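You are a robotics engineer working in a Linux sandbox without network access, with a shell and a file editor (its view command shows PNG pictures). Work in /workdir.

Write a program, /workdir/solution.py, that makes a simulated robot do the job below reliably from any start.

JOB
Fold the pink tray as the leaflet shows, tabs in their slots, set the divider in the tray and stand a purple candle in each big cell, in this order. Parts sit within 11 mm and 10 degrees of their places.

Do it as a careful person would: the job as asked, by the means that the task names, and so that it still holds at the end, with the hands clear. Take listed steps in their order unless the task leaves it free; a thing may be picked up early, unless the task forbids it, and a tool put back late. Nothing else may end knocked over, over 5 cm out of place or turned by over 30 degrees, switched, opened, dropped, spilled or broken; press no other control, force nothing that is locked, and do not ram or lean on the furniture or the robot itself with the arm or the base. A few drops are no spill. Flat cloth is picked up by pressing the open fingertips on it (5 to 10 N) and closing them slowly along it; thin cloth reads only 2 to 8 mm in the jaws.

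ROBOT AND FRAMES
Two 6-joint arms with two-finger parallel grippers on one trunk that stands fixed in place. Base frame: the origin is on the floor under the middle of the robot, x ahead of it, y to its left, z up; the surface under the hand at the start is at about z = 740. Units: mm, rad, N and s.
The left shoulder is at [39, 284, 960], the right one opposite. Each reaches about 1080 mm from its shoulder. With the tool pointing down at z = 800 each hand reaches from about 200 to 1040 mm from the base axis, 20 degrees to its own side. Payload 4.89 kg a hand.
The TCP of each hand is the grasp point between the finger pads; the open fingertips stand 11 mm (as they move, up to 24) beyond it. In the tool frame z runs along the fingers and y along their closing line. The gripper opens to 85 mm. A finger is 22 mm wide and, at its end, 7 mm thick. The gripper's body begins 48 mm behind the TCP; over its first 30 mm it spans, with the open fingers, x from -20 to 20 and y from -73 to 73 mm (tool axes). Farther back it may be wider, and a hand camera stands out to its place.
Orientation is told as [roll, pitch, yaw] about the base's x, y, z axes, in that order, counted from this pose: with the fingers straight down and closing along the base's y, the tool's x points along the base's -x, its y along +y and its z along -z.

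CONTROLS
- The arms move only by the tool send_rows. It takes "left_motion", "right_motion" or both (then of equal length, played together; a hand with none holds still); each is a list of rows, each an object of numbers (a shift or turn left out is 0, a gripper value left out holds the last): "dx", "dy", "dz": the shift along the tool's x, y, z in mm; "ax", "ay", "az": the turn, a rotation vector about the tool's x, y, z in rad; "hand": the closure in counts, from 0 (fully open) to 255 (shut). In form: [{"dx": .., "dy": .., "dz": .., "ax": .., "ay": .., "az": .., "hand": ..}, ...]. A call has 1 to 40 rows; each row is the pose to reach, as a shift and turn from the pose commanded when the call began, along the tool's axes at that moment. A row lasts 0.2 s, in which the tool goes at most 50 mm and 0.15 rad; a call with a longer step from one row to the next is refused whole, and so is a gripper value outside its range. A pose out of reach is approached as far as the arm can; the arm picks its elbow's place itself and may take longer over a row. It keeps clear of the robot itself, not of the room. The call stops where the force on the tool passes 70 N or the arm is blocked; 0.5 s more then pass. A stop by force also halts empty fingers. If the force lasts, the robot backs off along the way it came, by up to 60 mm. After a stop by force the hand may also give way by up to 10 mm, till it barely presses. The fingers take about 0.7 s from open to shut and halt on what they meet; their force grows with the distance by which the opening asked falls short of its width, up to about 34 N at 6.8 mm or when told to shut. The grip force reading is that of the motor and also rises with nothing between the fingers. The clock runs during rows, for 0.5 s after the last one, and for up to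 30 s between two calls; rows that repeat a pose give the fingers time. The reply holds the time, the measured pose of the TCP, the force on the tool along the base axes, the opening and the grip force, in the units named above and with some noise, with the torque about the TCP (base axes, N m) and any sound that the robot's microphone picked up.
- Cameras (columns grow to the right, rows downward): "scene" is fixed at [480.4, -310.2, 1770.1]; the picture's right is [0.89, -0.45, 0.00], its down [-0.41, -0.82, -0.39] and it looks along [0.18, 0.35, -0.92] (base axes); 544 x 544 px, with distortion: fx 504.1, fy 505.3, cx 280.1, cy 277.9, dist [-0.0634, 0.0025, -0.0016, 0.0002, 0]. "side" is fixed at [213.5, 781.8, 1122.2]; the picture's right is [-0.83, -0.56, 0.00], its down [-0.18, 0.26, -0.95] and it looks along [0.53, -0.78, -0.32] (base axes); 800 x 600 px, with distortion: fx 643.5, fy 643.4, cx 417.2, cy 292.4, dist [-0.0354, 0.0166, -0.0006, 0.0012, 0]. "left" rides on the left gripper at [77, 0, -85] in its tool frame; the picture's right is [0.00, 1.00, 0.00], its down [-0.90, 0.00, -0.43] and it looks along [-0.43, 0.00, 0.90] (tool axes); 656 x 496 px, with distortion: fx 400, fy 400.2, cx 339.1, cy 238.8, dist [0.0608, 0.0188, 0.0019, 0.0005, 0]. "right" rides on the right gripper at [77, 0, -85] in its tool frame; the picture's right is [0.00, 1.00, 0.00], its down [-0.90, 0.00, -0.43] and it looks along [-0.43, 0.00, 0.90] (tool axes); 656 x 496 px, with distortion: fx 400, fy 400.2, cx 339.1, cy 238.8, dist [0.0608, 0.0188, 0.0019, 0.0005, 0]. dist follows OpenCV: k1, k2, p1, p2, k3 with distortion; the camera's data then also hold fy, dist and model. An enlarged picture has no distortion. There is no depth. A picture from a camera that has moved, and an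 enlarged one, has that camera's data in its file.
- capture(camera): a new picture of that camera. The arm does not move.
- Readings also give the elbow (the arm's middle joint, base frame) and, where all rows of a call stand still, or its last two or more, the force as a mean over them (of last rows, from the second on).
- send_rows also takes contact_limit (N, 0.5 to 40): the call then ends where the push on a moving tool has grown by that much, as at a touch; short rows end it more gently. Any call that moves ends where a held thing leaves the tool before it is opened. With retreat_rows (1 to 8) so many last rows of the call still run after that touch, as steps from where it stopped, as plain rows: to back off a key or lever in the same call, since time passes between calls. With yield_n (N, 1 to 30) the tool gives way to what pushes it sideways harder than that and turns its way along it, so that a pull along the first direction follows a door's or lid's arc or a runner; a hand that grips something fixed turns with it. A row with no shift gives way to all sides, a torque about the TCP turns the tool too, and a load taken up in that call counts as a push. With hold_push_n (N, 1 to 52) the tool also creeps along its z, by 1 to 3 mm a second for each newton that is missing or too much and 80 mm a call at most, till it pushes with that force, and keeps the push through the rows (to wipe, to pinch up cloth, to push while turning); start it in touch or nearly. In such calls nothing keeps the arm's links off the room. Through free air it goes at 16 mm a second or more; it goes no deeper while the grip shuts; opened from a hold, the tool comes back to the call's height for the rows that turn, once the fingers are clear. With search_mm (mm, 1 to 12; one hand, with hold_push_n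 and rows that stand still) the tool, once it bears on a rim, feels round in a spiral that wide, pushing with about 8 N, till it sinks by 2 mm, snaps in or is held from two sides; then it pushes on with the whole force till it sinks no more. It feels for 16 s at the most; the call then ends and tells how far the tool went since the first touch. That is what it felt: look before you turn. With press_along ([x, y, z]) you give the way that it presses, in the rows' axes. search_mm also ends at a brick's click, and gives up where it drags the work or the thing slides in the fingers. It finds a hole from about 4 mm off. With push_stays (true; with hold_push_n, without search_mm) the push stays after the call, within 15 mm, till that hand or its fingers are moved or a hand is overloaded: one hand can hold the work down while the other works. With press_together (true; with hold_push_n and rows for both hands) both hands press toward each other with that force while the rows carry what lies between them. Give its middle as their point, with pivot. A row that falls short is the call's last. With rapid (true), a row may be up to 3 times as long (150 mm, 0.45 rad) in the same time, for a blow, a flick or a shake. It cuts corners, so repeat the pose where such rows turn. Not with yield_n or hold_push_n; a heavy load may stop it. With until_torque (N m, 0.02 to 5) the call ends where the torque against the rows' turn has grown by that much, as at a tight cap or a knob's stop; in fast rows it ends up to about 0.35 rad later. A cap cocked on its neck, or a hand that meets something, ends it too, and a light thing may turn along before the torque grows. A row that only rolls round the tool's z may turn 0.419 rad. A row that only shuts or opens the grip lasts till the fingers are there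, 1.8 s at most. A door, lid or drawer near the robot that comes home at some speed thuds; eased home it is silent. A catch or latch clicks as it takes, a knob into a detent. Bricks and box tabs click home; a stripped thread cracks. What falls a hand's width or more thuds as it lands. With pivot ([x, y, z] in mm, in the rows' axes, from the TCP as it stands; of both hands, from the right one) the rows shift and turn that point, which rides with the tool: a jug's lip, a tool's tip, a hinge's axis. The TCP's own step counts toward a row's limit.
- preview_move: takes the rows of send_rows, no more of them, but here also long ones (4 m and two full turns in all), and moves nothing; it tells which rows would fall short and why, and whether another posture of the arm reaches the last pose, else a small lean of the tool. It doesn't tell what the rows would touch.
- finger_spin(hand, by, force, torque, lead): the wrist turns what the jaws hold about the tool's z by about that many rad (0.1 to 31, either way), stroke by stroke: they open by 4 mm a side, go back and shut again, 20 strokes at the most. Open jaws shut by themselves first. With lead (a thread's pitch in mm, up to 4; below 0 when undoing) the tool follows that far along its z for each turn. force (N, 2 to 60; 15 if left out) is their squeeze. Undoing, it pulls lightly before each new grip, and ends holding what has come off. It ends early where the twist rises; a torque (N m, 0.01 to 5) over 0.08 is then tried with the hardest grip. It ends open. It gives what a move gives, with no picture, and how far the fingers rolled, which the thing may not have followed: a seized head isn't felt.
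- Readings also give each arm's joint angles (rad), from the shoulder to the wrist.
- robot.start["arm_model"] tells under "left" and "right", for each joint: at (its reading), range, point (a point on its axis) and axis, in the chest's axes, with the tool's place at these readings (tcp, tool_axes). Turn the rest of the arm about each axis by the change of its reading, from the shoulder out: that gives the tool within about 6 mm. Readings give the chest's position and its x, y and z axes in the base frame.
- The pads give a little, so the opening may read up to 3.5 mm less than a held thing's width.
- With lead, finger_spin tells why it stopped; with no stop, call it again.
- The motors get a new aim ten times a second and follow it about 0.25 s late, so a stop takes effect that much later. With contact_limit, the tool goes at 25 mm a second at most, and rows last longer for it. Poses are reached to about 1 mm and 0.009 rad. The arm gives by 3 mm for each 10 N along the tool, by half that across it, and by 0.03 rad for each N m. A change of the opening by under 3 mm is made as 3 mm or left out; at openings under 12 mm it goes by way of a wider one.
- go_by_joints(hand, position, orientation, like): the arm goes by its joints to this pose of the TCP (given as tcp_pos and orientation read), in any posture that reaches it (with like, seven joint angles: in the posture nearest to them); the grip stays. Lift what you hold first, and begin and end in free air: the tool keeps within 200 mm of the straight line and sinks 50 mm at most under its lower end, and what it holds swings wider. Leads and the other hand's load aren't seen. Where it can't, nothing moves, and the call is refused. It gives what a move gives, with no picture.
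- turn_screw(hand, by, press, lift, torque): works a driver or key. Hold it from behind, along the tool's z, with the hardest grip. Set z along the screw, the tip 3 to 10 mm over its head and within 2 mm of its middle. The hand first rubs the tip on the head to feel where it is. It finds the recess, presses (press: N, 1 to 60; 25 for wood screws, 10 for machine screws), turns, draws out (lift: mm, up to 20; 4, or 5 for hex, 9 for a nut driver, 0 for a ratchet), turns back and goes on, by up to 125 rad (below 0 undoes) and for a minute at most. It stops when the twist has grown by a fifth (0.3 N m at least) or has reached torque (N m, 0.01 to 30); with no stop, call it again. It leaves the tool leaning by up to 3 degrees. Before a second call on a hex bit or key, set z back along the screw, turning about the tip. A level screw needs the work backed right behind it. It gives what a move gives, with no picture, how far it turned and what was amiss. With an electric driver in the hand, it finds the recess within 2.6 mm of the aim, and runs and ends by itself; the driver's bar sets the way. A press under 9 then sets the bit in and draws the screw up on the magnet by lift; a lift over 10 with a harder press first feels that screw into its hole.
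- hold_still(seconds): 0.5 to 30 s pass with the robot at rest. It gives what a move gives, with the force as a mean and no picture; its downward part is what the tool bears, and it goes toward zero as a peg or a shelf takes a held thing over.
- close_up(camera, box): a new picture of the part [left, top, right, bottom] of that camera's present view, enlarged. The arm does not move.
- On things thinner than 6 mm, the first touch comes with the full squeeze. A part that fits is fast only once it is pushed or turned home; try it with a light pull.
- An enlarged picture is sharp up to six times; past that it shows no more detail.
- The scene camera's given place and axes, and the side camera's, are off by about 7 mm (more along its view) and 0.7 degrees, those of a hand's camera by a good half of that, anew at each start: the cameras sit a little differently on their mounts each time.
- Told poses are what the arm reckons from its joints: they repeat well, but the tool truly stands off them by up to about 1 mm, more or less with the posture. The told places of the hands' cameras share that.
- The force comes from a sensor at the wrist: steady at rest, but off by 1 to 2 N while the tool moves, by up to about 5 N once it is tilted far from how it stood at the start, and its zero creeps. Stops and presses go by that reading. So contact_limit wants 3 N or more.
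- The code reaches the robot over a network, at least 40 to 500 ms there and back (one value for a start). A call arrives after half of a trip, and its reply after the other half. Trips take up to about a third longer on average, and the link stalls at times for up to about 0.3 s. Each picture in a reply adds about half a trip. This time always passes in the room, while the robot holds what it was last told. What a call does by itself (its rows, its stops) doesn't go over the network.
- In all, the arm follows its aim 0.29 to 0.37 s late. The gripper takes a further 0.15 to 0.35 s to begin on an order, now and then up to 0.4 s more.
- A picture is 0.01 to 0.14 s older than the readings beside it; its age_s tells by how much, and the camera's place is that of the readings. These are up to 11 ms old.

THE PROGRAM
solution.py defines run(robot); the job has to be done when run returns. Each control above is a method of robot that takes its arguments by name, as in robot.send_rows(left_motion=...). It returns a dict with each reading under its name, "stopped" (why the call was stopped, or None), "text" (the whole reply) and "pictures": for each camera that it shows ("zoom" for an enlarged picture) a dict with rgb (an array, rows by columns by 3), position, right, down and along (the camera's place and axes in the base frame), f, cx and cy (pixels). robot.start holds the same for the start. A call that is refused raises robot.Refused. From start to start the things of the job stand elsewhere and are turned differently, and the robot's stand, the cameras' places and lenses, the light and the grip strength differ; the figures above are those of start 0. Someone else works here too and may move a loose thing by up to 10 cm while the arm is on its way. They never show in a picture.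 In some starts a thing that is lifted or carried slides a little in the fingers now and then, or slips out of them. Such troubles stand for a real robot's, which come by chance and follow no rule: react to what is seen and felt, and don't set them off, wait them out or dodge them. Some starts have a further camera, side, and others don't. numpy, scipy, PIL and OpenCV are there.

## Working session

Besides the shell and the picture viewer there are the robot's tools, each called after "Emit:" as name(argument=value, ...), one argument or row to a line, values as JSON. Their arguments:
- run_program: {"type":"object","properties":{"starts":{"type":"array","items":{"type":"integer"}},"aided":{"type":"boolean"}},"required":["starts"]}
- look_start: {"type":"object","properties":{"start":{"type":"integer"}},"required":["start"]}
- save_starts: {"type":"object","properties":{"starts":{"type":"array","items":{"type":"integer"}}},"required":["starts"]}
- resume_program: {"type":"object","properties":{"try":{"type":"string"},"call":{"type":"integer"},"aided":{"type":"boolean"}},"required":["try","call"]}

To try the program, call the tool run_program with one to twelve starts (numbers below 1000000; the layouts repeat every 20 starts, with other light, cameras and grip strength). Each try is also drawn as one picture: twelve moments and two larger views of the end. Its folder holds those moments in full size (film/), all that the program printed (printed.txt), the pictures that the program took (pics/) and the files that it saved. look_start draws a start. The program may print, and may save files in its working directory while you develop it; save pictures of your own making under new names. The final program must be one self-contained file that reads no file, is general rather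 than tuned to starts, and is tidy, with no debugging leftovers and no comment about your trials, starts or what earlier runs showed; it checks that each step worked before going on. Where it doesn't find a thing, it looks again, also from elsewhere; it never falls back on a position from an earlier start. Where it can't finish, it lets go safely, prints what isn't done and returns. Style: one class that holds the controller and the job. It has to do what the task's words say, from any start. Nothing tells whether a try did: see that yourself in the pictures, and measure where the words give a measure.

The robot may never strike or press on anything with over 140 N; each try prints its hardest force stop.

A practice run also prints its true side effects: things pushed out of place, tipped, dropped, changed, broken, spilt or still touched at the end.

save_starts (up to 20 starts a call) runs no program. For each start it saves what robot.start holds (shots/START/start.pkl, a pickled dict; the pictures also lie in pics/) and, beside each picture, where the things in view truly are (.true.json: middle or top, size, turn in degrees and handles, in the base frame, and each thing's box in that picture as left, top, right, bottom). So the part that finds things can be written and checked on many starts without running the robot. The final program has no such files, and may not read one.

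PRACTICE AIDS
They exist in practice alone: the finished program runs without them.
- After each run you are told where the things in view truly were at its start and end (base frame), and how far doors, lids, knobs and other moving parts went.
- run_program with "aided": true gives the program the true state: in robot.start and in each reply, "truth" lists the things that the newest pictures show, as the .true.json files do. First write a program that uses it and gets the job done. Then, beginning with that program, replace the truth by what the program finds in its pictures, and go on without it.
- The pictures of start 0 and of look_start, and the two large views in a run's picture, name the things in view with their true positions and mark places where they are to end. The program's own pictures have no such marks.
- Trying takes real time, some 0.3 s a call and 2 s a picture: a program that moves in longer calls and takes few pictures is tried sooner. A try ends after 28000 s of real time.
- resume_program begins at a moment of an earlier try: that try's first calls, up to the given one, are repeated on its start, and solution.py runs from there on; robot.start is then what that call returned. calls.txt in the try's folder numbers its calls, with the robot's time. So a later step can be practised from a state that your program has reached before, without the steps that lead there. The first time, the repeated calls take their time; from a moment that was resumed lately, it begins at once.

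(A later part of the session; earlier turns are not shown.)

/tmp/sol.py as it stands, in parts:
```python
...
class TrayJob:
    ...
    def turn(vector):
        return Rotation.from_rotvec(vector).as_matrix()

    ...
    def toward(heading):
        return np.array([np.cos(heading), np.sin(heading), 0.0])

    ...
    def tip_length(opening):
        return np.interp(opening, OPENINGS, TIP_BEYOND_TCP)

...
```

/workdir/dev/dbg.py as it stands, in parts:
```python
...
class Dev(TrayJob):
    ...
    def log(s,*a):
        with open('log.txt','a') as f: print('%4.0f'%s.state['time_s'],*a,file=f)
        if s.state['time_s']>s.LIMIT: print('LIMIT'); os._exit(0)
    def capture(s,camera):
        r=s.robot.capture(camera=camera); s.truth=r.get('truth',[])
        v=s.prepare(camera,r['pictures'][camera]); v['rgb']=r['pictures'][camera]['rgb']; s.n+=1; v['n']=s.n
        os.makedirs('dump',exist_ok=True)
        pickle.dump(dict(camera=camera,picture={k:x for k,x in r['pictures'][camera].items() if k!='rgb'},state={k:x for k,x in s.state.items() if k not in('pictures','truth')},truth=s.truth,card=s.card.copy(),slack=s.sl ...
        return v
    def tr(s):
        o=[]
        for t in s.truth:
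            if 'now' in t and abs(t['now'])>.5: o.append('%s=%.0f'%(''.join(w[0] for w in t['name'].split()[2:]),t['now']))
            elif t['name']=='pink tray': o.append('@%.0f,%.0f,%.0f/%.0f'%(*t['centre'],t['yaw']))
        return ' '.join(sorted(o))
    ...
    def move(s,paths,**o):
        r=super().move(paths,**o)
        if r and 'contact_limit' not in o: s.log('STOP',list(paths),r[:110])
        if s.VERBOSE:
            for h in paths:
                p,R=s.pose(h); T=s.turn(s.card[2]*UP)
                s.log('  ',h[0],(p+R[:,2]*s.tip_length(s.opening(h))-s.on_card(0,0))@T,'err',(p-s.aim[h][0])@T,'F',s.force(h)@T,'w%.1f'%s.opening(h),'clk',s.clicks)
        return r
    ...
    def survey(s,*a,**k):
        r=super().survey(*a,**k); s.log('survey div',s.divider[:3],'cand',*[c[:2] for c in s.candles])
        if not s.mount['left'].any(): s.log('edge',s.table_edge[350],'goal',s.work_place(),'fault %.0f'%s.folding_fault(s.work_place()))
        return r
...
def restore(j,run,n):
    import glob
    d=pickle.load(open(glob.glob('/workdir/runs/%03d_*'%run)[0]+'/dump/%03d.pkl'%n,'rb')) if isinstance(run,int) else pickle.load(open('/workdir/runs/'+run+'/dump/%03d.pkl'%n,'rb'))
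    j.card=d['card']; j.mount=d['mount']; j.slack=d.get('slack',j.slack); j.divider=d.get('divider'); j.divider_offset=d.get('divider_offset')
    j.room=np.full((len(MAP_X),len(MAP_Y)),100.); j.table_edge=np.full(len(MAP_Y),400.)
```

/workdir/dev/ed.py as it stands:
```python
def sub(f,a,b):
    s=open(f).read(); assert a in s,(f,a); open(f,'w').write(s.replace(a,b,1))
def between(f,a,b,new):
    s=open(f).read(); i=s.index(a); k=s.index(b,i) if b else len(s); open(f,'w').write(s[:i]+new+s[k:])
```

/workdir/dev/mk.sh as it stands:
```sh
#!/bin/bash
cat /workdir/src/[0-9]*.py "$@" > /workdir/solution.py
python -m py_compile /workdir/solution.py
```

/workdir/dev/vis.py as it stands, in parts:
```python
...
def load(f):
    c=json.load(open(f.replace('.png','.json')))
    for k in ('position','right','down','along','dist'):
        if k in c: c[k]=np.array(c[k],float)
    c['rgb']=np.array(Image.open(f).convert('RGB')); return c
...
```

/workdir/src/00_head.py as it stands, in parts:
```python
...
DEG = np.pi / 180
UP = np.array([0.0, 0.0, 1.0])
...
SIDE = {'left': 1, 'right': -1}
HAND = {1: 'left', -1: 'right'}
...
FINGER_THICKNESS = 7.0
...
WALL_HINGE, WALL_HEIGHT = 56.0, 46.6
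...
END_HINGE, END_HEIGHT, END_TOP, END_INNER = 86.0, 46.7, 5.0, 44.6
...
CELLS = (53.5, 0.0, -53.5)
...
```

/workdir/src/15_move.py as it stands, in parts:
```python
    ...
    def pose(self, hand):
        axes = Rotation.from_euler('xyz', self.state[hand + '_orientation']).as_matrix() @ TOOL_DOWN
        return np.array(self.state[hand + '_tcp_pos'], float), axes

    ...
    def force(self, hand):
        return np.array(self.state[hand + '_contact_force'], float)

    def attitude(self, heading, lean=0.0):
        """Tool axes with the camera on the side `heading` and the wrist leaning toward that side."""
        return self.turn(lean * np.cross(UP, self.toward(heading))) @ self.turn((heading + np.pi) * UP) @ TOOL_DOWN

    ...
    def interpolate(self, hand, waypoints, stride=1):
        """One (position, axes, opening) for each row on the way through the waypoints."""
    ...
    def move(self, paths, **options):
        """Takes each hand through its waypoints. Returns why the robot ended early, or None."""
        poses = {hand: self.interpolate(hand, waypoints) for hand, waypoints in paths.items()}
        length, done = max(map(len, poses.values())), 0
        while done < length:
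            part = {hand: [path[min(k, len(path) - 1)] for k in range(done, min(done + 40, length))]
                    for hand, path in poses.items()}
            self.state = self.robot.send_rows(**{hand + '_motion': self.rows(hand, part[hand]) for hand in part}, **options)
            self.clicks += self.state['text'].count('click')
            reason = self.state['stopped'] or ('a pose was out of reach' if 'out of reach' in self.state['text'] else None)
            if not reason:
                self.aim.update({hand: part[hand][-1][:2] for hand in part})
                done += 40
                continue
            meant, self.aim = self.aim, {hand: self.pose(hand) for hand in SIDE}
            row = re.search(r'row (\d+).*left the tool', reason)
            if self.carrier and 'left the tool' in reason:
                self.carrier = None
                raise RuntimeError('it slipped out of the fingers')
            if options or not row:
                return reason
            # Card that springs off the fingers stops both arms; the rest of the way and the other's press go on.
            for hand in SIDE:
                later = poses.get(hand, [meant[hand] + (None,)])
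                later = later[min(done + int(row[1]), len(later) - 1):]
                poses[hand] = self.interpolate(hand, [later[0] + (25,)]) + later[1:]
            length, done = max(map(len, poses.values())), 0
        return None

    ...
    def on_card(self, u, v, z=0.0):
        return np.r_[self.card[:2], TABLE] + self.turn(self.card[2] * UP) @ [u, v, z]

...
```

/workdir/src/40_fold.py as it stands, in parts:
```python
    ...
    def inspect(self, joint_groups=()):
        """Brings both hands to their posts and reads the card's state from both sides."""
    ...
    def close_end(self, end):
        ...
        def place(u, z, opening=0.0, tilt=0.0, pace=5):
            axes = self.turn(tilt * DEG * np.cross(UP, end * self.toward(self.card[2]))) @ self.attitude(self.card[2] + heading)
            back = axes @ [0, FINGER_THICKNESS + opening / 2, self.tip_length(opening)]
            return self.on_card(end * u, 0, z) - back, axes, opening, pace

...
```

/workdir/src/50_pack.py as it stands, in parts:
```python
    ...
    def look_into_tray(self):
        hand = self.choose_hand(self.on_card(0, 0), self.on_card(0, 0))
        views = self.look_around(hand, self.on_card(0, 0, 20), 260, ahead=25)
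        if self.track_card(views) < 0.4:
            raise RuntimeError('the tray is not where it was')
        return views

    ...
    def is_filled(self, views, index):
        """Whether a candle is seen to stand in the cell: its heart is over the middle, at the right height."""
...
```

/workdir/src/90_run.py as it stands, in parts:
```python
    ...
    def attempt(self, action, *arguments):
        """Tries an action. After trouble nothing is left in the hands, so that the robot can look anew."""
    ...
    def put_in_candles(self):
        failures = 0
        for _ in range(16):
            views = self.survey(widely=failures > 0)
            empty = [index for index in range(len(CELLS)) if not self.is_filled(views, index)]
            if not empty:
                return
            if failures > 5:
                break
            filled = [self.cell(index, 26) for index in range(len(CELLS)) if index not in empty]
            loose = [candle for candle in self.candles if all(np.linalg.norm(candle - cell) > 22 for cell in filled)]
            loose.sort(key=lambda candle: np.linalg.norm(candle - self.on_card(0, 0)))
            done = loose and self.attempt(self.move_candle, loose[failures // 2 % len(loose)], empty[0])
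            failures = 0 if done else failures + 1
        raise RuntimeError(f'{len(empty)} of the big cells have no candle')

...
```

```bash
cd /workdir; python - <<'E'
import sys; sys.path.insert(0,'dev')
from ed import sub,between
sub('src/40_fold.py','back = axes @ [0, FINGER_THICKNESS + opening / 2,','back = axes @ [0, -FINGER_THICKNESS - opening / 2,')
sub('src/90_run.py','''            views = self.survey(widely=failures > 0)
            empty = [index for index in range(len(CELLS)) if not self.is_filled(views, index)]
''','''            empty = self.empty_cells(self.survey(widely=failures > 0))
''')
open('src/50_pack.py','a').write('''    def empty_cells(self, views):
        """The big cells where no candle stands. Takes a closer look if too few candles are seen outside the tray."""
        def empty(views):
            return [index for index in range(len(CELLS)) if not self.is_filled(views, index)]

        places = (np.reshape(self.candles, (-1, 3)) - self.on_card(0, 0)) @ self.turn(self.card[2] * UP)
        outside = np.any(np.abs(places[:, :2]) > (END_HINGE, WALL_HINGE), axis=1).sum()
        return empty(views if len(empty(views)) <= outside else self.look_into_tray())

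''')
E
tail -22 src/50_pack.py
cat > /tmp/x.py <<'E'
class D2(Dev):
    def go(s,hand,*w,rest=0):
        if len(w)>20 and s.fine:
            for k in range(0,len(w),4): super().go(hand,*w[k:k+4])
        else: super().go(hand,*w,rest=rest)
def run(robot):
    j=D2(robot); restore(j,'041_start14',40); j.VERBOSE=True; j.LIMIT=760; j.fine=True
    j.attempt(j.close_end,1); j.VERBOSE=False
    j.inspect([([9,11],[(90,90)])]); j.card[[9,11,3,4,5,7]]=91*DEG; j.slack[[9,11,3,4,5,7]]=0
    j.clicks=0; j.VERBOSE=True
    j.attempt(j.close_end,-1); j.VERBOSE=False
    j.inspect([([10,12],[(90,90)])])
E
dev/mk.sh dev/dbg.py /tmp/x.py
```

```text
            self.rise(hand, RIM + 45)
        raise RuntimeError('the candle did not go into its cell')

    def is_filled(self, views, index):
        """Whether a candle is seen to stand in the cell: its heart is over the middle, at the right height."""
        place = self.cell(index, FLOOR + CANDLE_FOOT + CANDLE_HEART)
        seen = [(view, self.heart_seen(view, place)) for view in views]
        seen = [(view, pixel) for view, pixel in seen if pixel is not None]
        if len(seen) < 2:
            return False
        heart = least_squares(lambda point: np.concatenate([self.project(view, point) - pixel for view, pixel in seen]),
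                              place, loss='soft_l1').x
        return np.linalg.norm((heart - place)[:2]) < 10 and abs(heart[2] - place[2]) < 7
    def empty_cells(self, views):
        """The big cells where no candle stands. Takes a closer look if too few candles are seen outside the tray."""
        def empty(views):
            return [index for index in range(len(CELLS)) if not self.is_filled(views, index)]

        places = (np.reshape(self.candles, (-1, 3)) - self.on_card(0, 0)) @ self.turn(self.card[2] * UP)
        outside = np.any(np.abs(places[:, :2]) > (END_HINGE, WALL_HINGE), axis=1).sum()
        return empty(views if len(empty(views)) <= outside else self.look_into_tray())
```

Emit:
resume_program(
  try="041_start14",
  call=168,
  aided=true,
)

```text
start 14: the program ran to its end; ended at 593 s after 68 calls; force stops 1, the hardest at 70 N; side effects: none; picture: runs/044_start14/film.png
truly, at the start (base frame, mm): pink tray middle [702.0, 345.0, 741.0], turned -54.0 degrees; card divider middle [608.0, -24.0, 762.0], turned -76.0 degrees; blossom candle middle [777.0, 89.0, 773.0], turned 27.0 degrees; blossom candle middle [733.0, -7.0, 773.0], turned 120.0 degrees; blossom candle middle [827.0, -121.0, 766.0], turned 22.0 degrees; pink tray left front ear middle [575.0, 385.0, 741.0], turned to -0.0 degrees (shut 90.0, open 0.0); pink tray front wall middle [638.0, 298.0, 741.0], turned to -0.0 degrees (shut 90.0, open 0.0); pink tray left outer wall middle [637.0, 433.0, 741.0], turned to 0.0 degrees (shut 90.0, open 0.0); pink tray left wall top middle [622.0, 454.0, 741.0], turned to -0.0 degrees (shut 90.0, open 0.0); pink tray left inner wall middle [607.0, 474.0, 741.0], turned to -0.0 degrees (shut 90.0, open 0.0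); pink tray right front ear middle [703.0, 212.0, 741.0], turned to -0.0 degrees (shut 90.0, open 0.0); candle board middle [714.0, -18.0, 746.0], turned -82.0 degrees; pink tray left back ear middle [701.0, 478.0, 741.0], turned to 0.0 degrees (shut 90.0, open 0.0); pink tray right outer wall middle [767.0, 257.0, 741.0], turned to 0.0 degrees (shut 90.0, open 0.0); pink tray back wall middle [766.0, 392.0, 741.0], turned to -0.0 degrees (shut 90.0, open 0.0); pink tray right wall top middle [782.0, 236.0, 741.0], turned to -0.0 degrees (shut 90.0, open 0.0)
truly, at the end (base frame, mm): pink tray middle [600.0, 265.0, 741.0], turned 8.0 degrees; card divider middle [608.0, -24.0, 762.0], turned -76.0 degrees; blossom candle middle [777.0, 89.0, 773.0], turned 27.0 degrees; blossom candle middle [733.0, -7.0, 773.0], turned 120.0 degrees; blossom candle middle [827.0, -121.0, 766.0], turned 22.0 degrees; pink tray back wall middle [593.0, 321.0, 765.0], turned to 87.3 degrees (shut 90.0, open 0.0); pink tray front wall middle [608.0, 208.0, 765.0], turned to 87.3 degrees (shut 90.0, open 0.0); pink tray left inner wall middle [509.0, 253.0, 793.0], turned to 40.2 degrees (shut 90.0, open 0.0); pink tray left back ear middle [511.0, 286.0, 764.0], turned to 85.4 degrees (shut 90.0, open 0.0); pink tray left front ear middle [521.0, 221.0, 764.0], turned to 86.7 degrees (shut 90.0, open 0.0); pink tray right wall top middle [683.0, 276.0, 788.0], turned to 87.6 degrees (shut 90.0, open 0.0); pink tray right front ear middle [688.0, 243.0, 764.0], turned to 89.5 degrees (shut 90.0, open 0.0); pink tray right back ear middle [679.0, 308.0, 764.0], turned to 89.5 degrees (shut 90.0, open 0.0); pink tray left wall top middle [488.0, 250.0, 780.0], turned to 60.2 degrees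 (shut 90.0, open 0.0); pink tray right inner wall middle [681.0, 276.0, 765.0], turned to 91.5 degrees (shut 90.0, open 0.0); pink tray right outer wall middle [686.0, 276.0, 765.0], turned to 89.4 degrees (shut 90.0, open 0.0)
truly, parts that move: pink tray left front ear turns from 90 (shut) to 0 (open) degrees: -0 at the start, -0 to 90 on the way, 86.7 at the end; pink tray front wall turns from 90 (shut) to 0 (open) degrees: -0 at the start, -0 to 87.3 on the way, 87.3 at the end; pink tray left outer wall turns from 90 (shut) to 0 (open) degrees: 0 at the start, 0 to 90.5 on the way, 52 at the end; pink tray left wall top turns from 90 (shut) to 0 (open) degrees: -0 at the start, -0 to 103.9 on the way, 60.2 at the end; pink tray left inner wall turns from 90 (shut) to 0 (open) degrees: -0 at the start, -0 to 82 on the way, 40.2 at the end; pink tray right front ear turns from 90 (shut) to 0 (open) degrees: -0 at the start, -0 to 90.5 on the way, 89.5 at the end; pink tray left back ear turns from 90 (shut) to 0 (open) degrees: 0 at the start, 0 to 90 on the way, 85.4 at the end; pink tray right outer wall turns from 90 (shut) to 0 (open) degrees: 0 at the start, -0.1 to 90.6 on the way, 89.4 at the end
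close end: stopped in row 3 (left hand): the force on the tool passed its limit at 70 N (the readings are from after the stop); the commanded pose is now the measured one
```

```bash
cd /workdir; cut -c1-170 $(ls -d runs/* | tail -1)/log.txt | sed 's/  */ /g'
```

```text
 431 >> close_end 1
 434 r [-34.9 0.5 70.2] err [0.1 0.3 0.5] F [-0.6 0.8 1.4] w0.0 clk 0
 437 r [-34.8 0.3 14.3] err [0.2 0.2 0.6] F [-0.1 -0.1 1.5] w0.0 clk 0
 439 r [-34.9 0.2 5.7] err [ 0. 0.1 11. ] F [-3.9 -2.9 21.8] w0.0 clk 0
 444 l [211.9 -0.5 100. ] err [-1.4 -0.5 0. ] F [-1. -0.4 -0.5] w0.0 clk 0
 446 l [198.1 0.3 0. ] err [-1.3 0.2 1. ] F [-0.9 -0.2 4.3] w0.0 clk 0
 449 l [192.3 0.7 0.2] err [2.2 0.7 1.2] F [10.5 -0.6 1.3] w0.0 clk 0
 452 l [189.1 0.8 16.6] err [1.8 0.8 1.5] F [7.9 0.8 1.6] w0.0 clk 0
 455 l [153.7 0.3 45.6] err [-1.2 0.3 -0.2] F [ 1.3 -0.5 0.8] w0.0 clk 0
 459 l [195.6 -0. 4. ] err [-1.3 -0.2 0. ] F [0.4 0.1 0.2] w0.0 clk 0
 466 l [77.8 0.7 54.7] err [-1.2 0.6 0.7] F [ 1. -0.1 1.6] w0.0 clk 0
 468 l [87.3 0.7 54.6] err [-1.1 0.6 0.6] F [-0.7 -1.4 1.1] w24.8 clk 0
 470 l [96.1 0.7 54. ] err [-1.4 0.6 0.4] F [-0.7 -0.5 1.6] w45.6 clk 0
 472 l [100.7 0.8 47.2] err [-1.2 0.7 0.8] F [ 0.3 -1.2 1.9] w54.9 clk 0
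 474 l [95.2 0.4 41.8] err [-1.1 0.4 0.3] F [ 0.9 -0.1 2.5] w46.8 clk 0
 476 l [86.4 0.4 43.5] err [-0.9 0.4 0.1] F [ 1. -1.1 1.7] w31.9 clk 0
 478 l [73.7 0.4 42.7] err [-1.2 0.3 0.1] F [ 0.9 -1.2 1.1] w31.3 clk 0
 480 l [72. 0.9 34.8] err [-1.2 0.8 0.6] F [ 0.2 -0.2 0.9] w31.3 clk 0
 483 l [70.9 0.5 26.8] err [-1.5 0.4 0.8] F [-1. -0.7 0.9] w31.3 clk 0
 485 l [70.6 0.3 5.7] err [-1.3 0.2 -0.2] F [-2.4 -0.6 0.8] w31.3 clk 0
 487 l [72.8 0.6 3.3] err [-2.6 0.5 -2.7] F [-3.6 -0.9 0.1] w25.7 clk 0
 488 l [76.3 0.5 3.9] err [-2.1 0.4 -2.1] F [-3. 0.7 -0.2] w18.3 clk 0
 491 l [79.5 0.3 4.8] err [-1.6 0.2 -1.2] F [-3.4 0.1 -3. ] w13.6 clk 0
 493 l [82.7 -0.4 5.9] err [-0.9 -0.5 -0.1] F [-3.3 -0.3 -1.1] w9.6 clk 0
 495 l [82.9 -0.3 5.9] err [-0.6 -0.3 -0.1] F [-3.2 -0.9 0.1] w6.5 clk 0
 498 l [82.6 -0.3 5.9] err [-0.4 -0.4 -0.1] F [-1.1 0. 0.6] w11.5 clk 0
 499 STOP ['right'] a pose was out of reach
 499 r [-35.9 0.1 80.2] err [0. 0. 0.] F [-0.8 0.5 1.1] w0.0 clk 0
 504 r [ 83.4 -31.9 62.9] err [ 0. -0.2 0.9] F [-0.1 2. 0.9] w0.0 clk 0
 506 r [ 84.7 -32. 56.9] err [ 1.2 -0.5 13.6] F [-4.1 1.1 24.6] w0.0 clk 0
 509 l [84.1 0.4 6.2] err [0.7 0.4 0.2] F [ 3.7 0.3 -0.1] w6.8 clk 0
 510 r [ 84.1 -31.6 56.1] err [ 0.6 -0.2 12.8] F [-5.5 1.1 24.3] w0.0 clk 0
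 514 l [83.1 0.4 6.5] err [0.1 0.5 0.5] F [ 1.3 -0.3 -0.3] w12.1 clk 2
 516 r [ 83.2 -111.7 127.3] err [-0.2 -0. 0.2] F [0. 2.3 0.7] w0.0 clk 2
 520 l [82.3 -0.1 12.2] err [-0.7 -0.1 1. ] F [-1.3 0.4 0.1] w59.5 clk 2
 523 insp [591.4 263.2] 7.3 89 90 87 87 84 93 88 0 89 0 sh0.90 @594,263,741/7 bw=87 fw=87 lbe=85 lfe=86 rbe=89 rfe=89 riw=91 row=89 rwt=88 clk 2
 523 >> close_end -1
 527 l [34.4 -0.3 70.5] err [-0.6 -0.4 0.9] F [-0.2 -0.7 -0.3] w0.0 clk 0
 530 l [34.5 0.2 14.5] err [-0.5 0.1 0.9] F [-0.2 -1. -0.2] w0.0 clk 0
 532 l [35. 0.1 5.8] err [-0. 0.1 11.2] F [-6.2 0.3 26.4] w0.0 clk 0
 536 r [-213.4 0.2 100.3] err [-0.1 0.3 0.3] F [ 0.3 -0. 1.1] w0.0 clk 0
 540 r [-199.7 0.2 -6.7] err [-0.5 0.3 0.3] F [ 0.1 -0.2 0.9] w0.0 clk 0
 542 r [-193.1 0.3 -6.9] err [-1. 0.4 0.1] F [-3.1 -0.5 1.4] w0.0 clk 0
 545 r [-190.7 0.3 9.9] err [-1.3 0.4 0.8] F [-4.4 -0.6 1.5] w0.0 clk 0
 548 r [-156.2 0.9 39.6] err [-0.1 1. -0.2] F [-1.5 -1. 0.8] w0.0 clk 0
 552 r [-196.7 0.4 3.6] err [ 0.2 0.5 -0.4] F [ 0. -0.4 1.3] w0.0 clk 0
 560 r [-78.4 0.4 53.7] err [ 0.5 0.4 -0.3] F [-0.7 -1.5 2.3] w0.0 clk 0
 562 r [-88. 0.4 53.9] err [ 0.4 0.4 -0.1] F [ 0.3 -0.2 2.3] w25.1 clk 0
 563 r [-97.5 0.1 53.8] err [-0. 0.2 0.2] F [ 0.3 -1. 2.2] w45.6 clk 0
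 566 r [-101.8 0.6 47.1] err [0. 0.7 0.7] F [-0.4 -0.7 2.9] w54.9 clk 0
 568 r [-96.3 0.6 41.9] err [-0. 0.7 0.3] F [-1.2 -1.8 3.9] w47.1 clk 0
 570 r [-86.6 0. 43.2] err [ 0.6 0.1 -0.2] F [-0.8 -0.2 3.5] w31.9 clk 0
 572 r [-74.6 0.6 43. ] err [0.1 0.7 0.3] F [-1.4 -1.1 2.2] w31.3 clk 0
 574 r [-73.2 -0.1 34.6] err [-0.1 -0. 0.4] F [-0.7 -0.1 2.6] w31.3 clk 0
 576 r [-72. -0.2 26. ] err [ 0.4 -0.2 -0. ] F [ 1.5 -0. 1.4] w31.3 clk 0
 578 r [-71.6 0.2 6. ] err [0.3 0.2 0.1] F [ 0.8 -0.5 2.4] w31.3 clk 0
 580 r [-74.4 0. 5.6] err [ 1. 0.1 -0.4] F [ 0.7 -0.3 0.3] w25.1 clk 0
 581 r [-75.7 0.1 6.1] err [2.6 0.2 0.1] F [ 4.8 -1.4 0.9] w20.1 clk 0
 583 STOP ['right'] stopped in row 3 (left hand): the force on the tool passed its limit at 70 N (the readings are from after the 
 583 r [-77.6 0.5 7.3] err [0. 0. 0.] F [-2.3 -1.4 1.2] w15.2 clk 0
 586 r [-76.3 0.1 11.4] err [ 1.4 -0.4 -1.1] F [ 0.9 -0.4 0.3] w59.5 clk 0
 586 !! close_end stopped in row 3 (left hand): the force on the tool passed its limit at 70 N (the readings are from after the stop); the commanded pose is now the mea
 592 card lr [600.1 265.1] 8.1 91 91 91 87 91 93 91 52 91 90 sh0.68 @600,265,741/8 bw=87 fw=87 lbe=85 lfe=87 liw=40 lwt=60 rbe=90 rfe=90 riw=92 row=89 rwt=88
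 592 card lr [600.1 265.1] 8.1 91 91 91 87 91 93 91 52 91 90 sh0.66 @600,265,741/8 bw=87 fw=87 lbe=85 lfe=87 liw=40 lwt=60 rbe=90 rfe=90 riw=92 row=89 rwt=88
 592 insp [600.1 265.1] 8.1 91 91 91 87 91 93 91 52 91 90 sh0.66 @600,265,741/8 bw=87 fw=87 lbe=85 lfe=87 liw=40 lwt=60 rbe=90 rfe=90 riw=92 row=89 rwt=88 clk 0
```

```bash
cd /workdir; tail -16 runs/044_start14/calls.txt; ls runs/044_start14/dump; cat > /tmp/x.py <<'E'
def run(robot):
    j=Dev(robot); restore(j,'044_start14',4); j.VERBOSE=True
    j.card[:3]=pickle.load(open('/workdir/runs/044_start14/dump/005.pkl','rb'))['card'][:3]
    j.aim['left']=(j.aim['left'][0]-11.2*UP,j.aim['left'][1])
    end=-1; heading=-np.pi/2; hand='right'
    def place(u, z, opening=0.0, tilt=0.0, pace=5):
        axes = j.turn(tilt * DEG * np.cross(UP, end * j.toward(j.card[2]))) @ j.attitude(j.card[2] + heading)
        back = axes @ [0, -FINGER_THICKNESS - opening / 2, j.tip_length(opening)]
        return j.on_card(end * u, 0, z) - back, axes, opening, pace
    def peek():
        r=robot.capture(camera='scene'); j.truth=r['truth']; a=j.tr()
        j.capture('left'); j.log('other',j.pose('left')[0]-j.aim['left'][0],j.force('left'),a,'|',j.tr())
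    peek()
    for s in [(56,6,25),(59,6,22),(62,6,19),(65,6,16),(68,6,13),(72.3,6,8.5),(74.5,6,4)]:
        r=j.move({hand:[place(*s)]*3}); peek()
        if r: j.log(j.state['text']); break
E
dev/mk.sh dev/dbg.py /tmp/x.py
```

```text
221 565.5 s send_rows
222 568.1 s send_rows
223 569.7 s send_rows
224 571.7 s send_rows
225 573.6 s send_rows
226 575.6 s send_rows
227 578.1 s send_rows
228 579.7 s send_rows
229 581.4 s send_rows
230 582.7 s send_rows
231 585.8 s send_rows
232 587.7 s send_rows
233 589.5 s send_rows
234 592.2 s send_rows
235 592.4 s capture
236 592.7 s capture
001.pkl
002.pkl
003.pkl
004.pkl
005.pkl
006.pkl
```

```bash
cd /workdir; sed -i "s#dump/005.pkl','rb'))\['card'\]\[:3\]#dump/005.pkl','rb'))['card'][:3]#" /tmp/x.py; python - <<'E'
import pickle
for k in range(1,7):
    d=pickle.load(open('/workdir/runs/044_start14/dump/%03d.pkl'%k,'rb')); print(k,d['state']['time_s'],d['camera'],d['card'][:3])
E
```

```text
1 438.9 left [5.91889324e+02 2.65738977e+02 9.63280179e-02]
2 523.4 left [5.92735024e+02 2.65776347e+02 9.09758136e-02]
3 523.4 right [5.92735024e+02 2.65776347e+02 9.09758136e-02]
4 532.5 right [5.91427298e+02 2.63231467e+02 1.27931341e-01]
5 592.2 left [5.92861796e+02 2.63904318e+02 1.41245335e-01]
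6 592.2 right [5.92861796e+02 2.63904318e+02 1.41245335e-01]
```

Emit:
resume_program(
  try="044_start14",
  call=227,
  aided=true,
)

```text
start 14: the program ran to its end; ended at 595 s after 24 calls; force stops 0; side effects: market tray is still touched; market tray left side is still touched; market tray left inner is still touched; picture: runs/045_start14/film.png
truly, at the start (base frame, mm): pink tray middle [702.0, 345.0, 741.0], turned -54.0 degrees; card divider middle [608.0, -24.0, 762.0], turned -76.0 degrees; blossom candle middle [777.0, 89.0, 773.0], turned 27.0 degrees; blossom candle middle [733.0, -7.0, 773.0], turned 120.0 degrees; blossom candle middle [827.0, -121.0, 766.0], turned 22.0 degrees; pink tray left front ear middle [575.0, 385.0, 741.0], turned to -0.0 degrees (shut 90.0, open 0.0); pink tray front wall middle [638.0, 298.0, 741.0], turned to -0.0 degrees (shut 90.0, open 0.0); pink tray left outer wall middle [637.0, 433.0, 741.0], turned to 0.0 degrees (shut 90.0, open 0.0); pink tray left wall top middle [622.0, 454.0, 741.0], turned to -0.0 degrees (shut 90.0, open 0.0); pink tray left inner wall middle [607.0, 474.0, 741.0], turned to -0.0 degrees (shut 90.0, open 0.0); pink tray right front ear middle [703.0, 212.0, 741.0], turned to -0.0 degrees (shut 90.0, open 0.0); candle board middle [714.0, -18.0, 746.0], turned -82.0 degrees; pink tray left back ear middle [701.0, 478.0, 741.0], turned to 0.0 degrees (shut 90.0, open 0.0); pink tray right outer wall middle [767.0, 257.0, 741.0], turned to 0.0 degrees (shut 90.0, open 0.0); pink tray back wall middle [766.0, 392.0, 741.0], turned to -0.0 degrees (shut 90.0, open 0.0); pink tray right wall top middle [782.0, 236.0, 741.0], turned to -0.0 degrees (shut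 90.0, open 0.0)
truly, at the end (base frame, mm): pink tray middle [595.0, 263.0, 741.0], turned 7.0 degrees; card divider middle [608.0, -24.0, 762.0], turned -76.0 degrees; blossom candle middle [777.0, 89.0, 773.0], turned 27.0 degrees; blossom candle middle [733.0, -7.0, 773.0], turned 120.0 degrees; blossom candle middle [827.0, -121.0, 766.0], turned 22.0 degrees; pink tray left inner wall middle [514.0, 253.0, 766.0], turned to 105.3 degrees (shut 90.0, open 0.0); pink tray left outer wall middle [510.0, 253.0, 765.0], turned to 89.7 degrees (shut 90.0, open 0.0); pink tray left wall top middle [512.0, 253.0, 789.0], turned to 75.0 degrees (shut 90.0, open 0.0); pink tray left front ear middle [516.0, 220.0, 764.0], turned to 89.5 degrees (shut 90.0, open 0.0); pink tray left back ear middle [508.0, 285.0, 764.0], turned to 89.5 degrees (shut 90.0, open 0.0); pink tray right inner wall middle [675.0, 273.0, 765.0], turned to 91.5 degrees (shut 90.0, open 0.0); pink tray right outer wall middle [680.0, 274.0, 765.0], turned to 89.4 degrees (shut 90.0, open 0.0); pink tray right wall top middle [678.0, 274.0, 788.0], turned to 87.6 degrees (shut 90.0, open 0.0); pink tray right back ear middle [674.0, 306.0, 764.0], turned to 89.5 degrees (shut 90.0, open 0.0); pink tray right front ear middle [682.0, 241.0, 764.0], turned to 89.5 degrees (shut 90.0, open 0.0); pink tray back wall middle [588.0, 320.0, 765.0], turned to 87.3 degrees (shut 90.0, open 0.0)
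truly, parts that move: pink tray left front ear turns from 90 (shut) to 0 (open) degrees: -0 at the start, -0 to 90 on the way, 89.5 at the end; pink tray front wall turns from 90 (shut) to 0 (open) degrees: -0 at the start, -0 to 87.1 on the way, 87.1 at the end; pink tray left outer wall turns from 90 (shut) to 0 (open) degrees: 0 at the start, 0 to 90.5 on the way, 89.7 at the end; pink tray left wall top turns from 90 (shut) to 0 (open) degrees: -0 at the start, -0 to 103.9 on the way, 75 at the end; pink tray left inner wall turns from 90 (shut) to 0 (open) degrees: -0 at the start, -0 to 105.4 on the way, 105.3 at the end; pink tray right front ear turns from 90 (shut) to 0 (open) degrees: -0 at the start, -0 to 90.5 on the way, 89.5 at the end; pink tray left back ear turns from 90 (shut) to 0 (open) degrees: 0 at the start, 0 to 90 on the way, 89.5 at the end; pink tray right outer wall turns from 90 (shut) to 0 (open) degrees: 0 at the start, -0.1 to 90.6 on the way, 89.4 at the end
```

```bash
cd /workdir; cut -c1-270 $(ls -d runs/* | tail -1)/log.txt | sed 's/  */ /g'
```

```text
 578 other [ 0. 0. 11.2] [-2.3 -1.3 25.6] @595,263,741/7 bw=87 lbe=90 lfe=90 liw=46 low=90 lwt=104 rbe=90 rfe=90 riw=92 row=89 rwt=88 | @595,263,741/7 bw=87 lbe=90 lfe=90 liw=46 low=90 lwt=104 rbe=90 rfe=90 riw=92 row=89 rwt=88
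 580 r [-74.8 -0.5 5.7] err [ 0.7 -0.4 -0.3] F [ 1.3 -0.7 0.7] w25.1 clk 0
 580 other [ 0. 0. 11.2] [-2.2 -1.2 25.8] @595,263,741/7 bw=87 lbe=90 lfe=90 liw=54 low=90 lwt=103 rbe=90 rfe=90 riw=92 row=89 rwt=88 | @595,263,741/7 bw=87 lbe=90 lfe=90 liw=54 low=90 lwt=103 rbe=90 rfe=90 riw=92 row=89 rwt=88
 582 r [-75.7 -0.6 5.9] err [ 1.2 -0.5 -0.1] F [ 2.9 -1.5 0.3] w22.3 clk 0
 582 other [ 0. 0. 11.2] [-2.2 -1.5 25.7] @595,263,741/7 bw=87 lbe=90 lfe=90 liw=58 low=90 lwt=102 rbe=90 rfe=90 riw=92 row=89 rwt=88 | @595,263,741/7 bw=87 lbe=90 lfe=90 liw=58 low=90 lwt=102 rbe=90 rfe=90 riw=92 row=89 rwt=88
 584 r [-75.9 -0.4 6.3] err [ 2.4 -0.4 0.3] F [6.9 0.4 0.6] w19.2 clk 0
 584 other [ 0. 0. 11.2] [-2.4 -1.6 25.9] @595,263,741/7 bw=87 lbe=89 lfe=89 liw=63 low=89 lwt=99 rbe=90 rfe=90 riw=92 row=89 rwt=88 | @595,263,741/7 bw=87 lbe=89 lfe=89 liw=63 low=89 lwt=99 rbe=90 rfe=90 riw=92 row=89 rwt=88
 588 r [-77.9 -0.3 6.9] err [ 2. -0.3 0.9] F [ 6. 0.2 -0.1] w16.1 clk 0
 588 other [ 0. 0.1 11.1] [-8.9 -2.3 32.5] @595,263,741/7 bw=87 lbe=89 lfe=89 liw=81 low=89 lwt=86 rbe=90 rfe=90 riw=92 row=89 rwt=88 | @595,263,741/7 bw=87 lbe=89 lfe=89 liw=81 low=89 lwt=86 rbe=90 rfe=90 riw=92 row=89 rwt=88
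 590 r [-78.9 -0. 7.3] err [2.6 0. 1.3] F [ 6.7 -2.1 0.7] w13.6 clk 0
 590 other [ 0.1 0.1 11.1] [-8.9 -2.3 32.6] @595,263,741/7 bw=87 lbe=89 lfe=89 liw=90 low=89 lwt=81 rbe=90 rfe=90 riw=92 row=89 rwt=88 | @595,263,741/7 bw=87 lbe=89 lfe=89 liw=90 low=89 lwt=81 rbe=90 rfe=90 riw=92 row=89 rwt=88
 592 r [-81.8 -0.1 7.6] err [1.7 0. 1.6] F [ 6.4 -0.5 1.2] w8.1 clk 0
 592 other [ 0.1 0.1 11.1] [-8.9 -2.4 32.8] @595,263,741/7 bw=87 lbe=90 lfe=90 liw=105 low=90 lwt=73 rbe=90 rfe=90 riw=92 row=89 rwt=88 | @595,263,741/7 bw=87 lbe=90 lfe=90 liw=105 low=90 lwt=73 rbe=90 rfe=90 riw=92 row=89 rwt=88
 594 r [-81.9 0.1 6.5] err [1.6 0.1 0.5] F [ 6. -0. 0.5] w6.5 clk 0
 594 other [ 0.1 0.1 11.1] [-9. -2.3 33.1] @595,263,741/7 bw=87 lbe=90 lfe=90 liw=105 low=90 lwt=75 rbe=90 rfe=90 riw=92 row=89 rwt=88 | @595,263,741/7 bw=87 lbe=90 lfe=90 liw=105 low=90 lwt=75 rbe=90 rfe=90 riw=92 row=89 rwt=88
```

```bash
cd /workdir; python - <<'E'
import sys; sys.path.insert(0,'dev')
from ed import sub,between
between('src/15_move.py',"            # Card that springs off","            length, done = max(map(len, poses.values())), 0\n        return None",'''            # Card that springs off the fingers stops both arms; the other's press and the rest of the way go on.
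            for hand in SIDE:
                if hand in poses:
                    later = poses[hand][min(done + max(int(row[1]) - 1, 1), len(poses[hand]) - 1):]
                    poses[hand] = self.interpolate(hand, [later[0] + (8,)]) + later[1:]
                else:
                    self.go(hand, meant[hand] + (None, 3), rest=1)
''')
s=open('src/50_pack.py').read().replace("< 7\n    def empty_cells","< 7\n\n    def empty_cells"); open('src/50_pack.py','w').write(s)
E
grep -n '^4[0-9] \|^5[0-2] ' runs/041_start14/calls.txt | tr '\n' ';'; python - <<'E'
import pickle
for k in range(14,22):
    d=pickle.load(open('/workdir/runs/041_start14/dump/%03d.pkl'%k,'rb')); print(k,d['state']['time_s'],d['camera'],d['card'][:3])
E
cat > /tmp/x.py <<'E'
class D2(Dev):
    fine=False
    def carry_edge(s,*a,**k):
        s.fine=s.VERBOSE=True
        try: super().carry_edge(*a,**k)
        finally: s.fine=s.VERBOSE=False
    def go(s,hand,*w,rest=0):
        if len(w)>5 and s.fine and not rest and not s.card[3:5].all():
            for k in range(0,len(w),2): super().go(hand,*w[k:k+2]); s.log('      other',s.force(HAND[-SIDE[hand]]))
        else: super().go(hand,*w,rest=rest)
def run(robot):
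    j=D2(robot); restore(j,'041_start14',19); j.LIMIT=700; j.table_edge[:]=480
    j.attempt(j.fold_tray)
E
dev/mk.sh dev/dbg.py /tmp/x.py
```

```text
40:40 81.2 s preview_move;41:41 85.7 s send_rows;42:42 85.9 s capture;43:43 89.2 s send_rows;44:44 89.4 s capture;45:45 92.8 s send_rows;46:46 93.0 s capture;47:47 97.8 s send_rows;48:48 98.0 s capture;49:49 102.1 s send_rows;50:50 102.3 s capture;51:51 102.6 s capture;52:52 104.9 s send_rows;14 89.2 right [ 6.01440806e+02  2.32183432e+02 -3.24788013e-02]
15 92.8 right [ 6.01440806e+02  2.32183432e+02 -3.24788013e-02]
16 97.8 right [ 6.01440806e+02  2.32183432e+02 -3.24788013e-02]
17 102.1 left [ 5.99545473e+02  2.31989591e+02 -2.50661209e-02]
18 102.1 right [ 5.99545473e+02  2.31989591e+02 -2.50661209e-02]
19 110.2 left [ 6.01052573e+02  2.32315390e+02 -3.04221694e-02]
20 152.0 left [ 6.01442201e+02  2.32703774e+02 -3.27029378e-02]
21 152.0 right [ 6.01442201e+02  2.32703774e+02 -3.27029378e-02]
```

Emit:
resume_program(
  try="041_start14",
  call=48,
  aided=true,
)

```text
start 14: the program ran to its end; ended at 633 s after 194 calls; force stops 1, the hardest at 70 N; side effects: none; picture: runs/046_start14/film.png
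truly, at the start (base frame, mm): pink tray middle [702.0, 345.0, 741.0], turned -54.0 degrees; card divider middle [608.0, -24.0, 762.0], turned -76.0 degrees; blossom candle middle [777.0, 89.0, 773.0], turned 27.0 degrees; blossom candle middle [733.0, -7.0, 773.0], turned 120.0 degrees; blossom candle middle [827.0, -121.0, 766.0], turned 22.0 degrees; pink tray left front ear middle [575.0, 385.0, 741.0], turned to -0.0 degrees (shut 90.0, open 0.0); pink tray front wall middle [638.0, 298.0, 741.0], turned to -0.0 degrees (shut 90.0, open 0.0); pink tray left outer wall middle [637.0, 433.0, 741.0], turned to 0.0 degrees (shut 90.0, open 0.0); pink tray left wall top middle [622.0, 454.0, 741.0], turned to -0.0 degrees (shut 90.0, open 0.0); pink tray left inner wall middle [607.0, 474.0, 741.0], turned to -0.0 degrees (shut 90.0, open 0.0); pink tray right front ear middle [703.0, 212.0, 741.0], turned to -0.0 degrees (shut 90.0, open 0.0); candle board middle [714.0, -18.0, 746.0], turned -82.0 degrees; pink tray left back ear middle [701.0, 478.0, 741.0], turned to 0.0 degrees (shut 90.0, open 0.0); pink tray right outer wall middle [767.0, 257.0, 741.0], turned to 0.0 degrees (shut 90.0, open 0.0); pink tray back wall middle [766.0, 392.0, 741.0], turned to -0.0 degrees (shut 90.0, open 0.0); pink tray right wall top middle [782.0, 236.0, 741.0], turned to -0.0 degrees (shut 90.0, open 0.0)
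truly, at the end (base frame, mm): pink tray middle [613.0, 240.0, 741.0], turned -1.0 degrees; card divider middle [608.0, -24.0, 762.0], turned -76.0 degrees; blossom candle middle [777.0, 89.0, 773.0], turned 27.0 degrees; blossom candle middle [733.0, -7.0, 773.0], turned 120.0 degrees; blossom candle middle [827.0, -121.0, 766.0], turned 22.0 degrees; pink tray back wall middle [615.0, 296.0, 765.0], turned to 89.2 degrees (shut 90.0, open 0.0); pink tray front wall middle [612.0, 183.0, 765.0], turned to 89.2 degrees (shut 90.0, open 0.0); pink tray left wall top middle [530.0, 242.0, 788.0], turned to 95.3 degrees (shut 90.0, open 0.0); pink tray right wall top middle [697.0, 238.0, 788.0], turned to 88.1 degrees (shut 90.0, open 0.0); pink tray left back ear middle [530.0, 274.0, 763.0], turned to 89.5 degrees (shut 90.0, open 0.0); pink tray right back ear middle [698.0, 270.0, 763.0], turned to 89.5 degrees (shut 90.0, open 0.0); pink tray left front ear middle [529.0, 210.0, 763.0], turned to 89.5 degrees (shut 90.0, open 0.0); pink tray right front ear middle [696.0, 206.0, 763.0], turned to 89.5 degrees (shut 90.0, open 0.0); pink tray left inner wall middle [532.0, 242.0, 765.0], turned to 85.2 degrees (shut 90.0, open 0.0); pink tray right inner wall middle [694.0, 238.0, 765.0], turned to 91.6 degrees (shut 90.0, open 0.0); pink tray left outer wall middle [527.0, 242.0, 765.0], turned to 89.5 degrees (shut 90.0, open 0.0)
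truly, parts that move: pink tray left front ear turns from 90 (shut) to 0 (open) degrees: -0 at the start, -0.3 to 152.5 on the way, 89.5 at the end; pink tray front wall turns from 90 (shut) to 0 (open) degrees: -0 at the start, -0 to 137.1 on the way, 89.2 at the end; pink tray left outer wall turns from 90 (shut) to 0 (open) degrees: 0 at the start, 0 to 90.6 on the way, 89.5 at the end; pink tray left wall top turns from 90 (shut) to 0 (open) degrees: -0 at the start, -0.1 to 95.3 on the way, 95.3 at the end; pink tray left inner wall turns from 90 (shut) to 0 (open) degrees: -0 at the start, -0.1 to 94.3 on the way, 85.2 at the end; pink tray right front ear turns from 90 (shut) to 0 (open) degrees: -0 at the start, -0.3 to 156.2 on the way, 89.5 at the end; pink tray left back ear turns from 90 (shut) to 0 (open) degrees: 0 at the start, -2.5 to 154.1 on the way, 89.5 at the end; pink tray right outer wall turns from 90 (shut) to 0 (open) degrees: 0 at the start, -0.1 to 90.5 on the way, 89.4 at the end
close end: stopped in row 1 (right hand): the force on the tool passed its limit at 70 N (the readings are from after the stop); the commanded pose is now the measured one
close end: a pose was out of reach
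```

```bash
cd /workdir; cut -c1-200 $(ls -d runs/* | tail -1)/log.txt | sed 's/  */ /g; s/ w0.0 clk 0//' | awk '/other/{printf " | %s", $0; next} {printf "\n%s", $0}'
```

```text
 98 >> fold_tray
 102 insp [601. 232.3] -1.7 sh0.81 @600,232,741/-2 clk 0
 102 >> raise_wall 1
 113 l [ -0.2 134.6 100.8] err [-0.3 1.1 0.8] F [-0.3 -0.2 0. ]
 116 l [ 0.5 119.5 0.1] err [ 0.4 -0.1 1.1] F [-0.3 0.3 0.2]
 118 l [ 0.2 113. 0.2] err [0.2 2.8 1.2] F [-0.8 6.2 0.9]
 120 l [ 0.2 112.9 0.2] err [0.2 4.6 1.2] F [-0.9 10.2 1.2]
 121 l [ 0.4 112.6 0.1] err [0.3 5. 1.1] F [-0.1 12.8 0.9]
 124 l [ 0.4 109.6 15.9] err [0.3 4.8 1. ] F [-0.8 12. 0.4]
 126 l [ -0.3 101.4 22.2] err [-0.3 0.2 -0.1] F [-1.1 0.1 -0.2] |  126 other [-4.5 -3.7 20.5]
 127 l [-0.3 96.1 31. ] err [-0.3 0. 0.8] F [-0.9 -0.1 -0.8] |  127 other [-4.2 -4.1 21.1]
 128 l [ 0.4 89.5 37.4] err [0.4 0.1 0.7] F [ 0. -0.3 -0.5] |  128 other [-4. -3.4 20.5]
 129 l [ 0.2 85.8 40. ] err [0.2 0.4 0.6] F [-0.3 -0.3 -1.1] |  129 other [-4.3 -3.5 21. ]
 157 insp [601.7 231.9] -1.6 7 0 0 0 0 0 0 0 0 0 sh0.87 @601,231,741/-2 bw=7 clk 0
 157 >> raise_wall 1
 167 l [ 0.3 133.3 101.1] err [0.4 0.1 1.1] F [-0.9 0.1 -0.4]
 170 l [ 0.1 119.3 3.5] err [0.2 0.1 0.6] F [-1. 0.1 0.1]
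 172 l [ 0.2 112.9 3.6] err [0.3 3.1 0.7] F [-0.5 5. 0.3]
 174 l [ 0.6 112.6 3.6] err [0.7 4.6 0.7] F [-1.4 10.9 1.3]
 177 l [ 0.3 107.4 19.8] err [0.3 4. 1.4] F [-0.7 11.2 1.5]
 178 l [ 0.3 103. 26.9] err [0.4 3.5 1.6] F [-1.1 9.8 3.5] |  178 other [-3.9 -2.7 21.2]
 179 l [ 0.6 95.6 34.2] err [0.6 2.2 1.8] F [-0.5 4.7 1.4] |  179 other [-4.1 -2.6 21.3]
 180 l [ 0.8 88.3 38.4] err [0.8 2. 0.8] F [-1.1 2.6 1.4] |  180 other [-4.2 -2.5 21.4]
 208 insp [601.4 230.9] -1.4 86 0 0 0 0 0 0 0 0 0 sh0.85 @602,231,741/-2 bw=82 lbe=-1 rbe=-1 clk 0
 208 >> raise_wall -1
 220 r [ 0.2 -133.8 100.5] err [ 0.1 -0.2 0.5] F [-0.1 -1. 0.4]
 223 r [ 0.1 -120. -0.4] err [ 0. -0.4 0.6] F [ 0.5 -0.3 1. ]
 225 r [ 0.1 -113.6 -0.1] err [ 0.1 -3.4 0.9] F [-0.2 -8.2 0.3]
 226 r [ 0.6 -113. -0.4] err [ 0.6 -4.2 0.6] F [ -0.1 -10.5 0.4]
 230 r [ 0.2 -106.3 15.7] err [ 0.1 -0.6 0.8] F [ 0.4 -1.3 -0.3]
 232 r [ -0.1 -120. -0.4] err [-0.2 -0.4 0.6] F [ 0.4 -0.6 0.6]
 234 r [ -0. -112.6 -0.4] err [-0. -3.2 0.6] F [-0.7 -7.5 1.2]
 236 r [ 0.2 -112.3 -0.3] err [ 0.1 -4.8 0.7] F [ -0. -12.7 1.8]
 237 r [ 0.8 -111.9 -0.1] err [ 0.8 -5.5 0.9] F [ -2.2 -14.4 4.1]
 240 r [ 0.6 -108.7 15.6] err [ 0.6 -5.1 0.7] F [ 0.6 -13. 1.7]
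 241 r [ 0.9 -105.1 23.8] err [ 0.9 -4.7 1.5] F [ -0.8 -12.8 3.6] |  241 other [-3.9 3.6 24.3]
 243 r [ 1.1 -98.6 32.6] err [ 1.1 -3.2 2.4] F [-0.4 -9.3 5.3] |  243 other [-3.8 4. 24.3]
 244 r [ 1. -91.2 39.1] err [ 0.9 -2.4 2.4] F [ 1.8 -6.3 4.1] |  244 other [-3.6 3.6 24.1]
 245 r [ 0.7 -86.5 41.6] err [ 0.6 -1.8 2.2] F [ 1.6 -5.7 4.9] |  245 other [-3.7 3.6 24.1]
 273 insp [603.2 232.9] -1.5 86 85 0 0 0 0 0 0 0 0 sh0.88 @603,233,741/-2 bw=82 fw=82 lbe=-1 rbe=-1 clk 0
 273 >> fold_ears -1
 281 card r [602.2 232.2] -1.0 85 85 0 0 0 0 0 0 0 0 sh0.53 @603,233,741/-2 bw=82 fw=82 lbe=-1 rbe=-1
 323 insp [604.5 233.2] -1.5 86 82 0 0 83 84 0 0 0 0 sh0.81 @604,233,741/-2 bw=82 fw=78 lbe=-1 lfe=85 rbe=-1 rfe=84 clk 0
 323 >> fold_ears 1
 331 card l [605.2 233.5] -1.7 86 82 0 0 84 84 0 0 0 0 sh0.60 @604,233,741/-2 bw=82 fw=78 lbe=-1 lfe=85 rbe=-1 rfe=84
 370 insp [604.7 232.7] -1.6 83 82 83 83 82 86 0 0 0 0 sh0.84 @604,232,741/-2 bw=79 fw=78 lbe=86 lfe=85 rbe=82 rfe=84 clk 0
 370 >> close_end 1
 383 l [212.9 -0.2 100.7] err [-0.3 -0.1 0.7] F [-0.6 -0.4 -0.9]
 386 l [199.1 0. 0.6] err [-0.2 0.1 1.6] F [-0.2 -0.4 -0.5]
 388 l [192.8 0.3 1.2] err [2.8 0.5 2.2] F [ 8.4 -1.3 -1. ]
 390 l [192.9 0.4 1.8] err [4.1 0.6 2.8] F [10.9 0.3 -0.8]
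 393 l [189.1 0.5 18.7] err [3.1 0.7 3.6] F [ 9.9 -0.6 2.4]
 396 l [153.6 0. 46.9] err [0.1 0.2 1.1] F [ 1.5 -1.1 0.3]
 427 STOP ['left'] stopped in row 1 (right hand): the force on the tool passed its limit at 70 N (the readings are from after the
 430 !! close_end stopped in row 1 (right hand): the force on the tool passed its limit at 70 N (the readings are from after the stop); the commanded pose is now the me
 437 insp [614.7 234. ] -0.9 86 85 83 83 82 85 52 0 50 0 sh0.81 @614,233,741/-1 bw=82 fw=82 lbe=86 lfe=85 rbe=82 rfe=84 riw=73 row=52 rwt=28 clk 0
 437 >> close_end 1
 479 STOP ['right'] a pose was out of reach
 480 STOP ['right'] a pose was out of reach
 482 !! close_end a pose was out of reach
 488 insp [610.9 236. ] -1.2 86 86 83 82 82 84 52 0 52 0 sh0.76 @610,236,741/-2 bw=83 fw=82 lbe=86 lfe=84 low=1 rbe=82 rfe=84 riw=84 row=52 rwt=21 clk 0
 488 >> close_end 1
 530 STOP ['right'] a pose was out of reach
 551 insp [611.3 238.1] -1.6 90 89 83 85 82 88 90 0 90 0 sh0.81 @612,238,741/-2 bw=86 fw=86 lbe=85 lfe=84 rbe=90 rfe=90 riw=92 row=89 rwt=89 clk 2
 551 >> close_end -1
 565 r [-213. -0.3 99.4] err [ 0.3 -0.2 -0.6] F [ 0.6 -0.7 0.7]
 568 r [-198.2 -0.5 -7.7] err [ 1.1 -0.4 -0.7] F [ 0.3 -0.4 1.7]
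 570 r [-192.9 0. -7.9] err [-0.7 0.1 -0.9] F [-3.8 0.5 0.8]
 573 r [-190.4 -0.1 8.6] err [-1. -0. -0.5] F [-5.1 -1.1 1.5]
 576 r [-155.1 -0.4 39. ] err [ 1.1 -0.3 -0.8] F [-1.6 -0.5 0.6]
 632 insp [613.4 240.2] -1.0 91 91 91 85 91 88 91 92 91 90 sh0.78 @613,240,741/-1 bw=89 fw=89 lbe=90 lfe=90 liw=85 low=90 lwt=95 rbe=90 rfe=90 riw=92 rwt=88 clk 2
```

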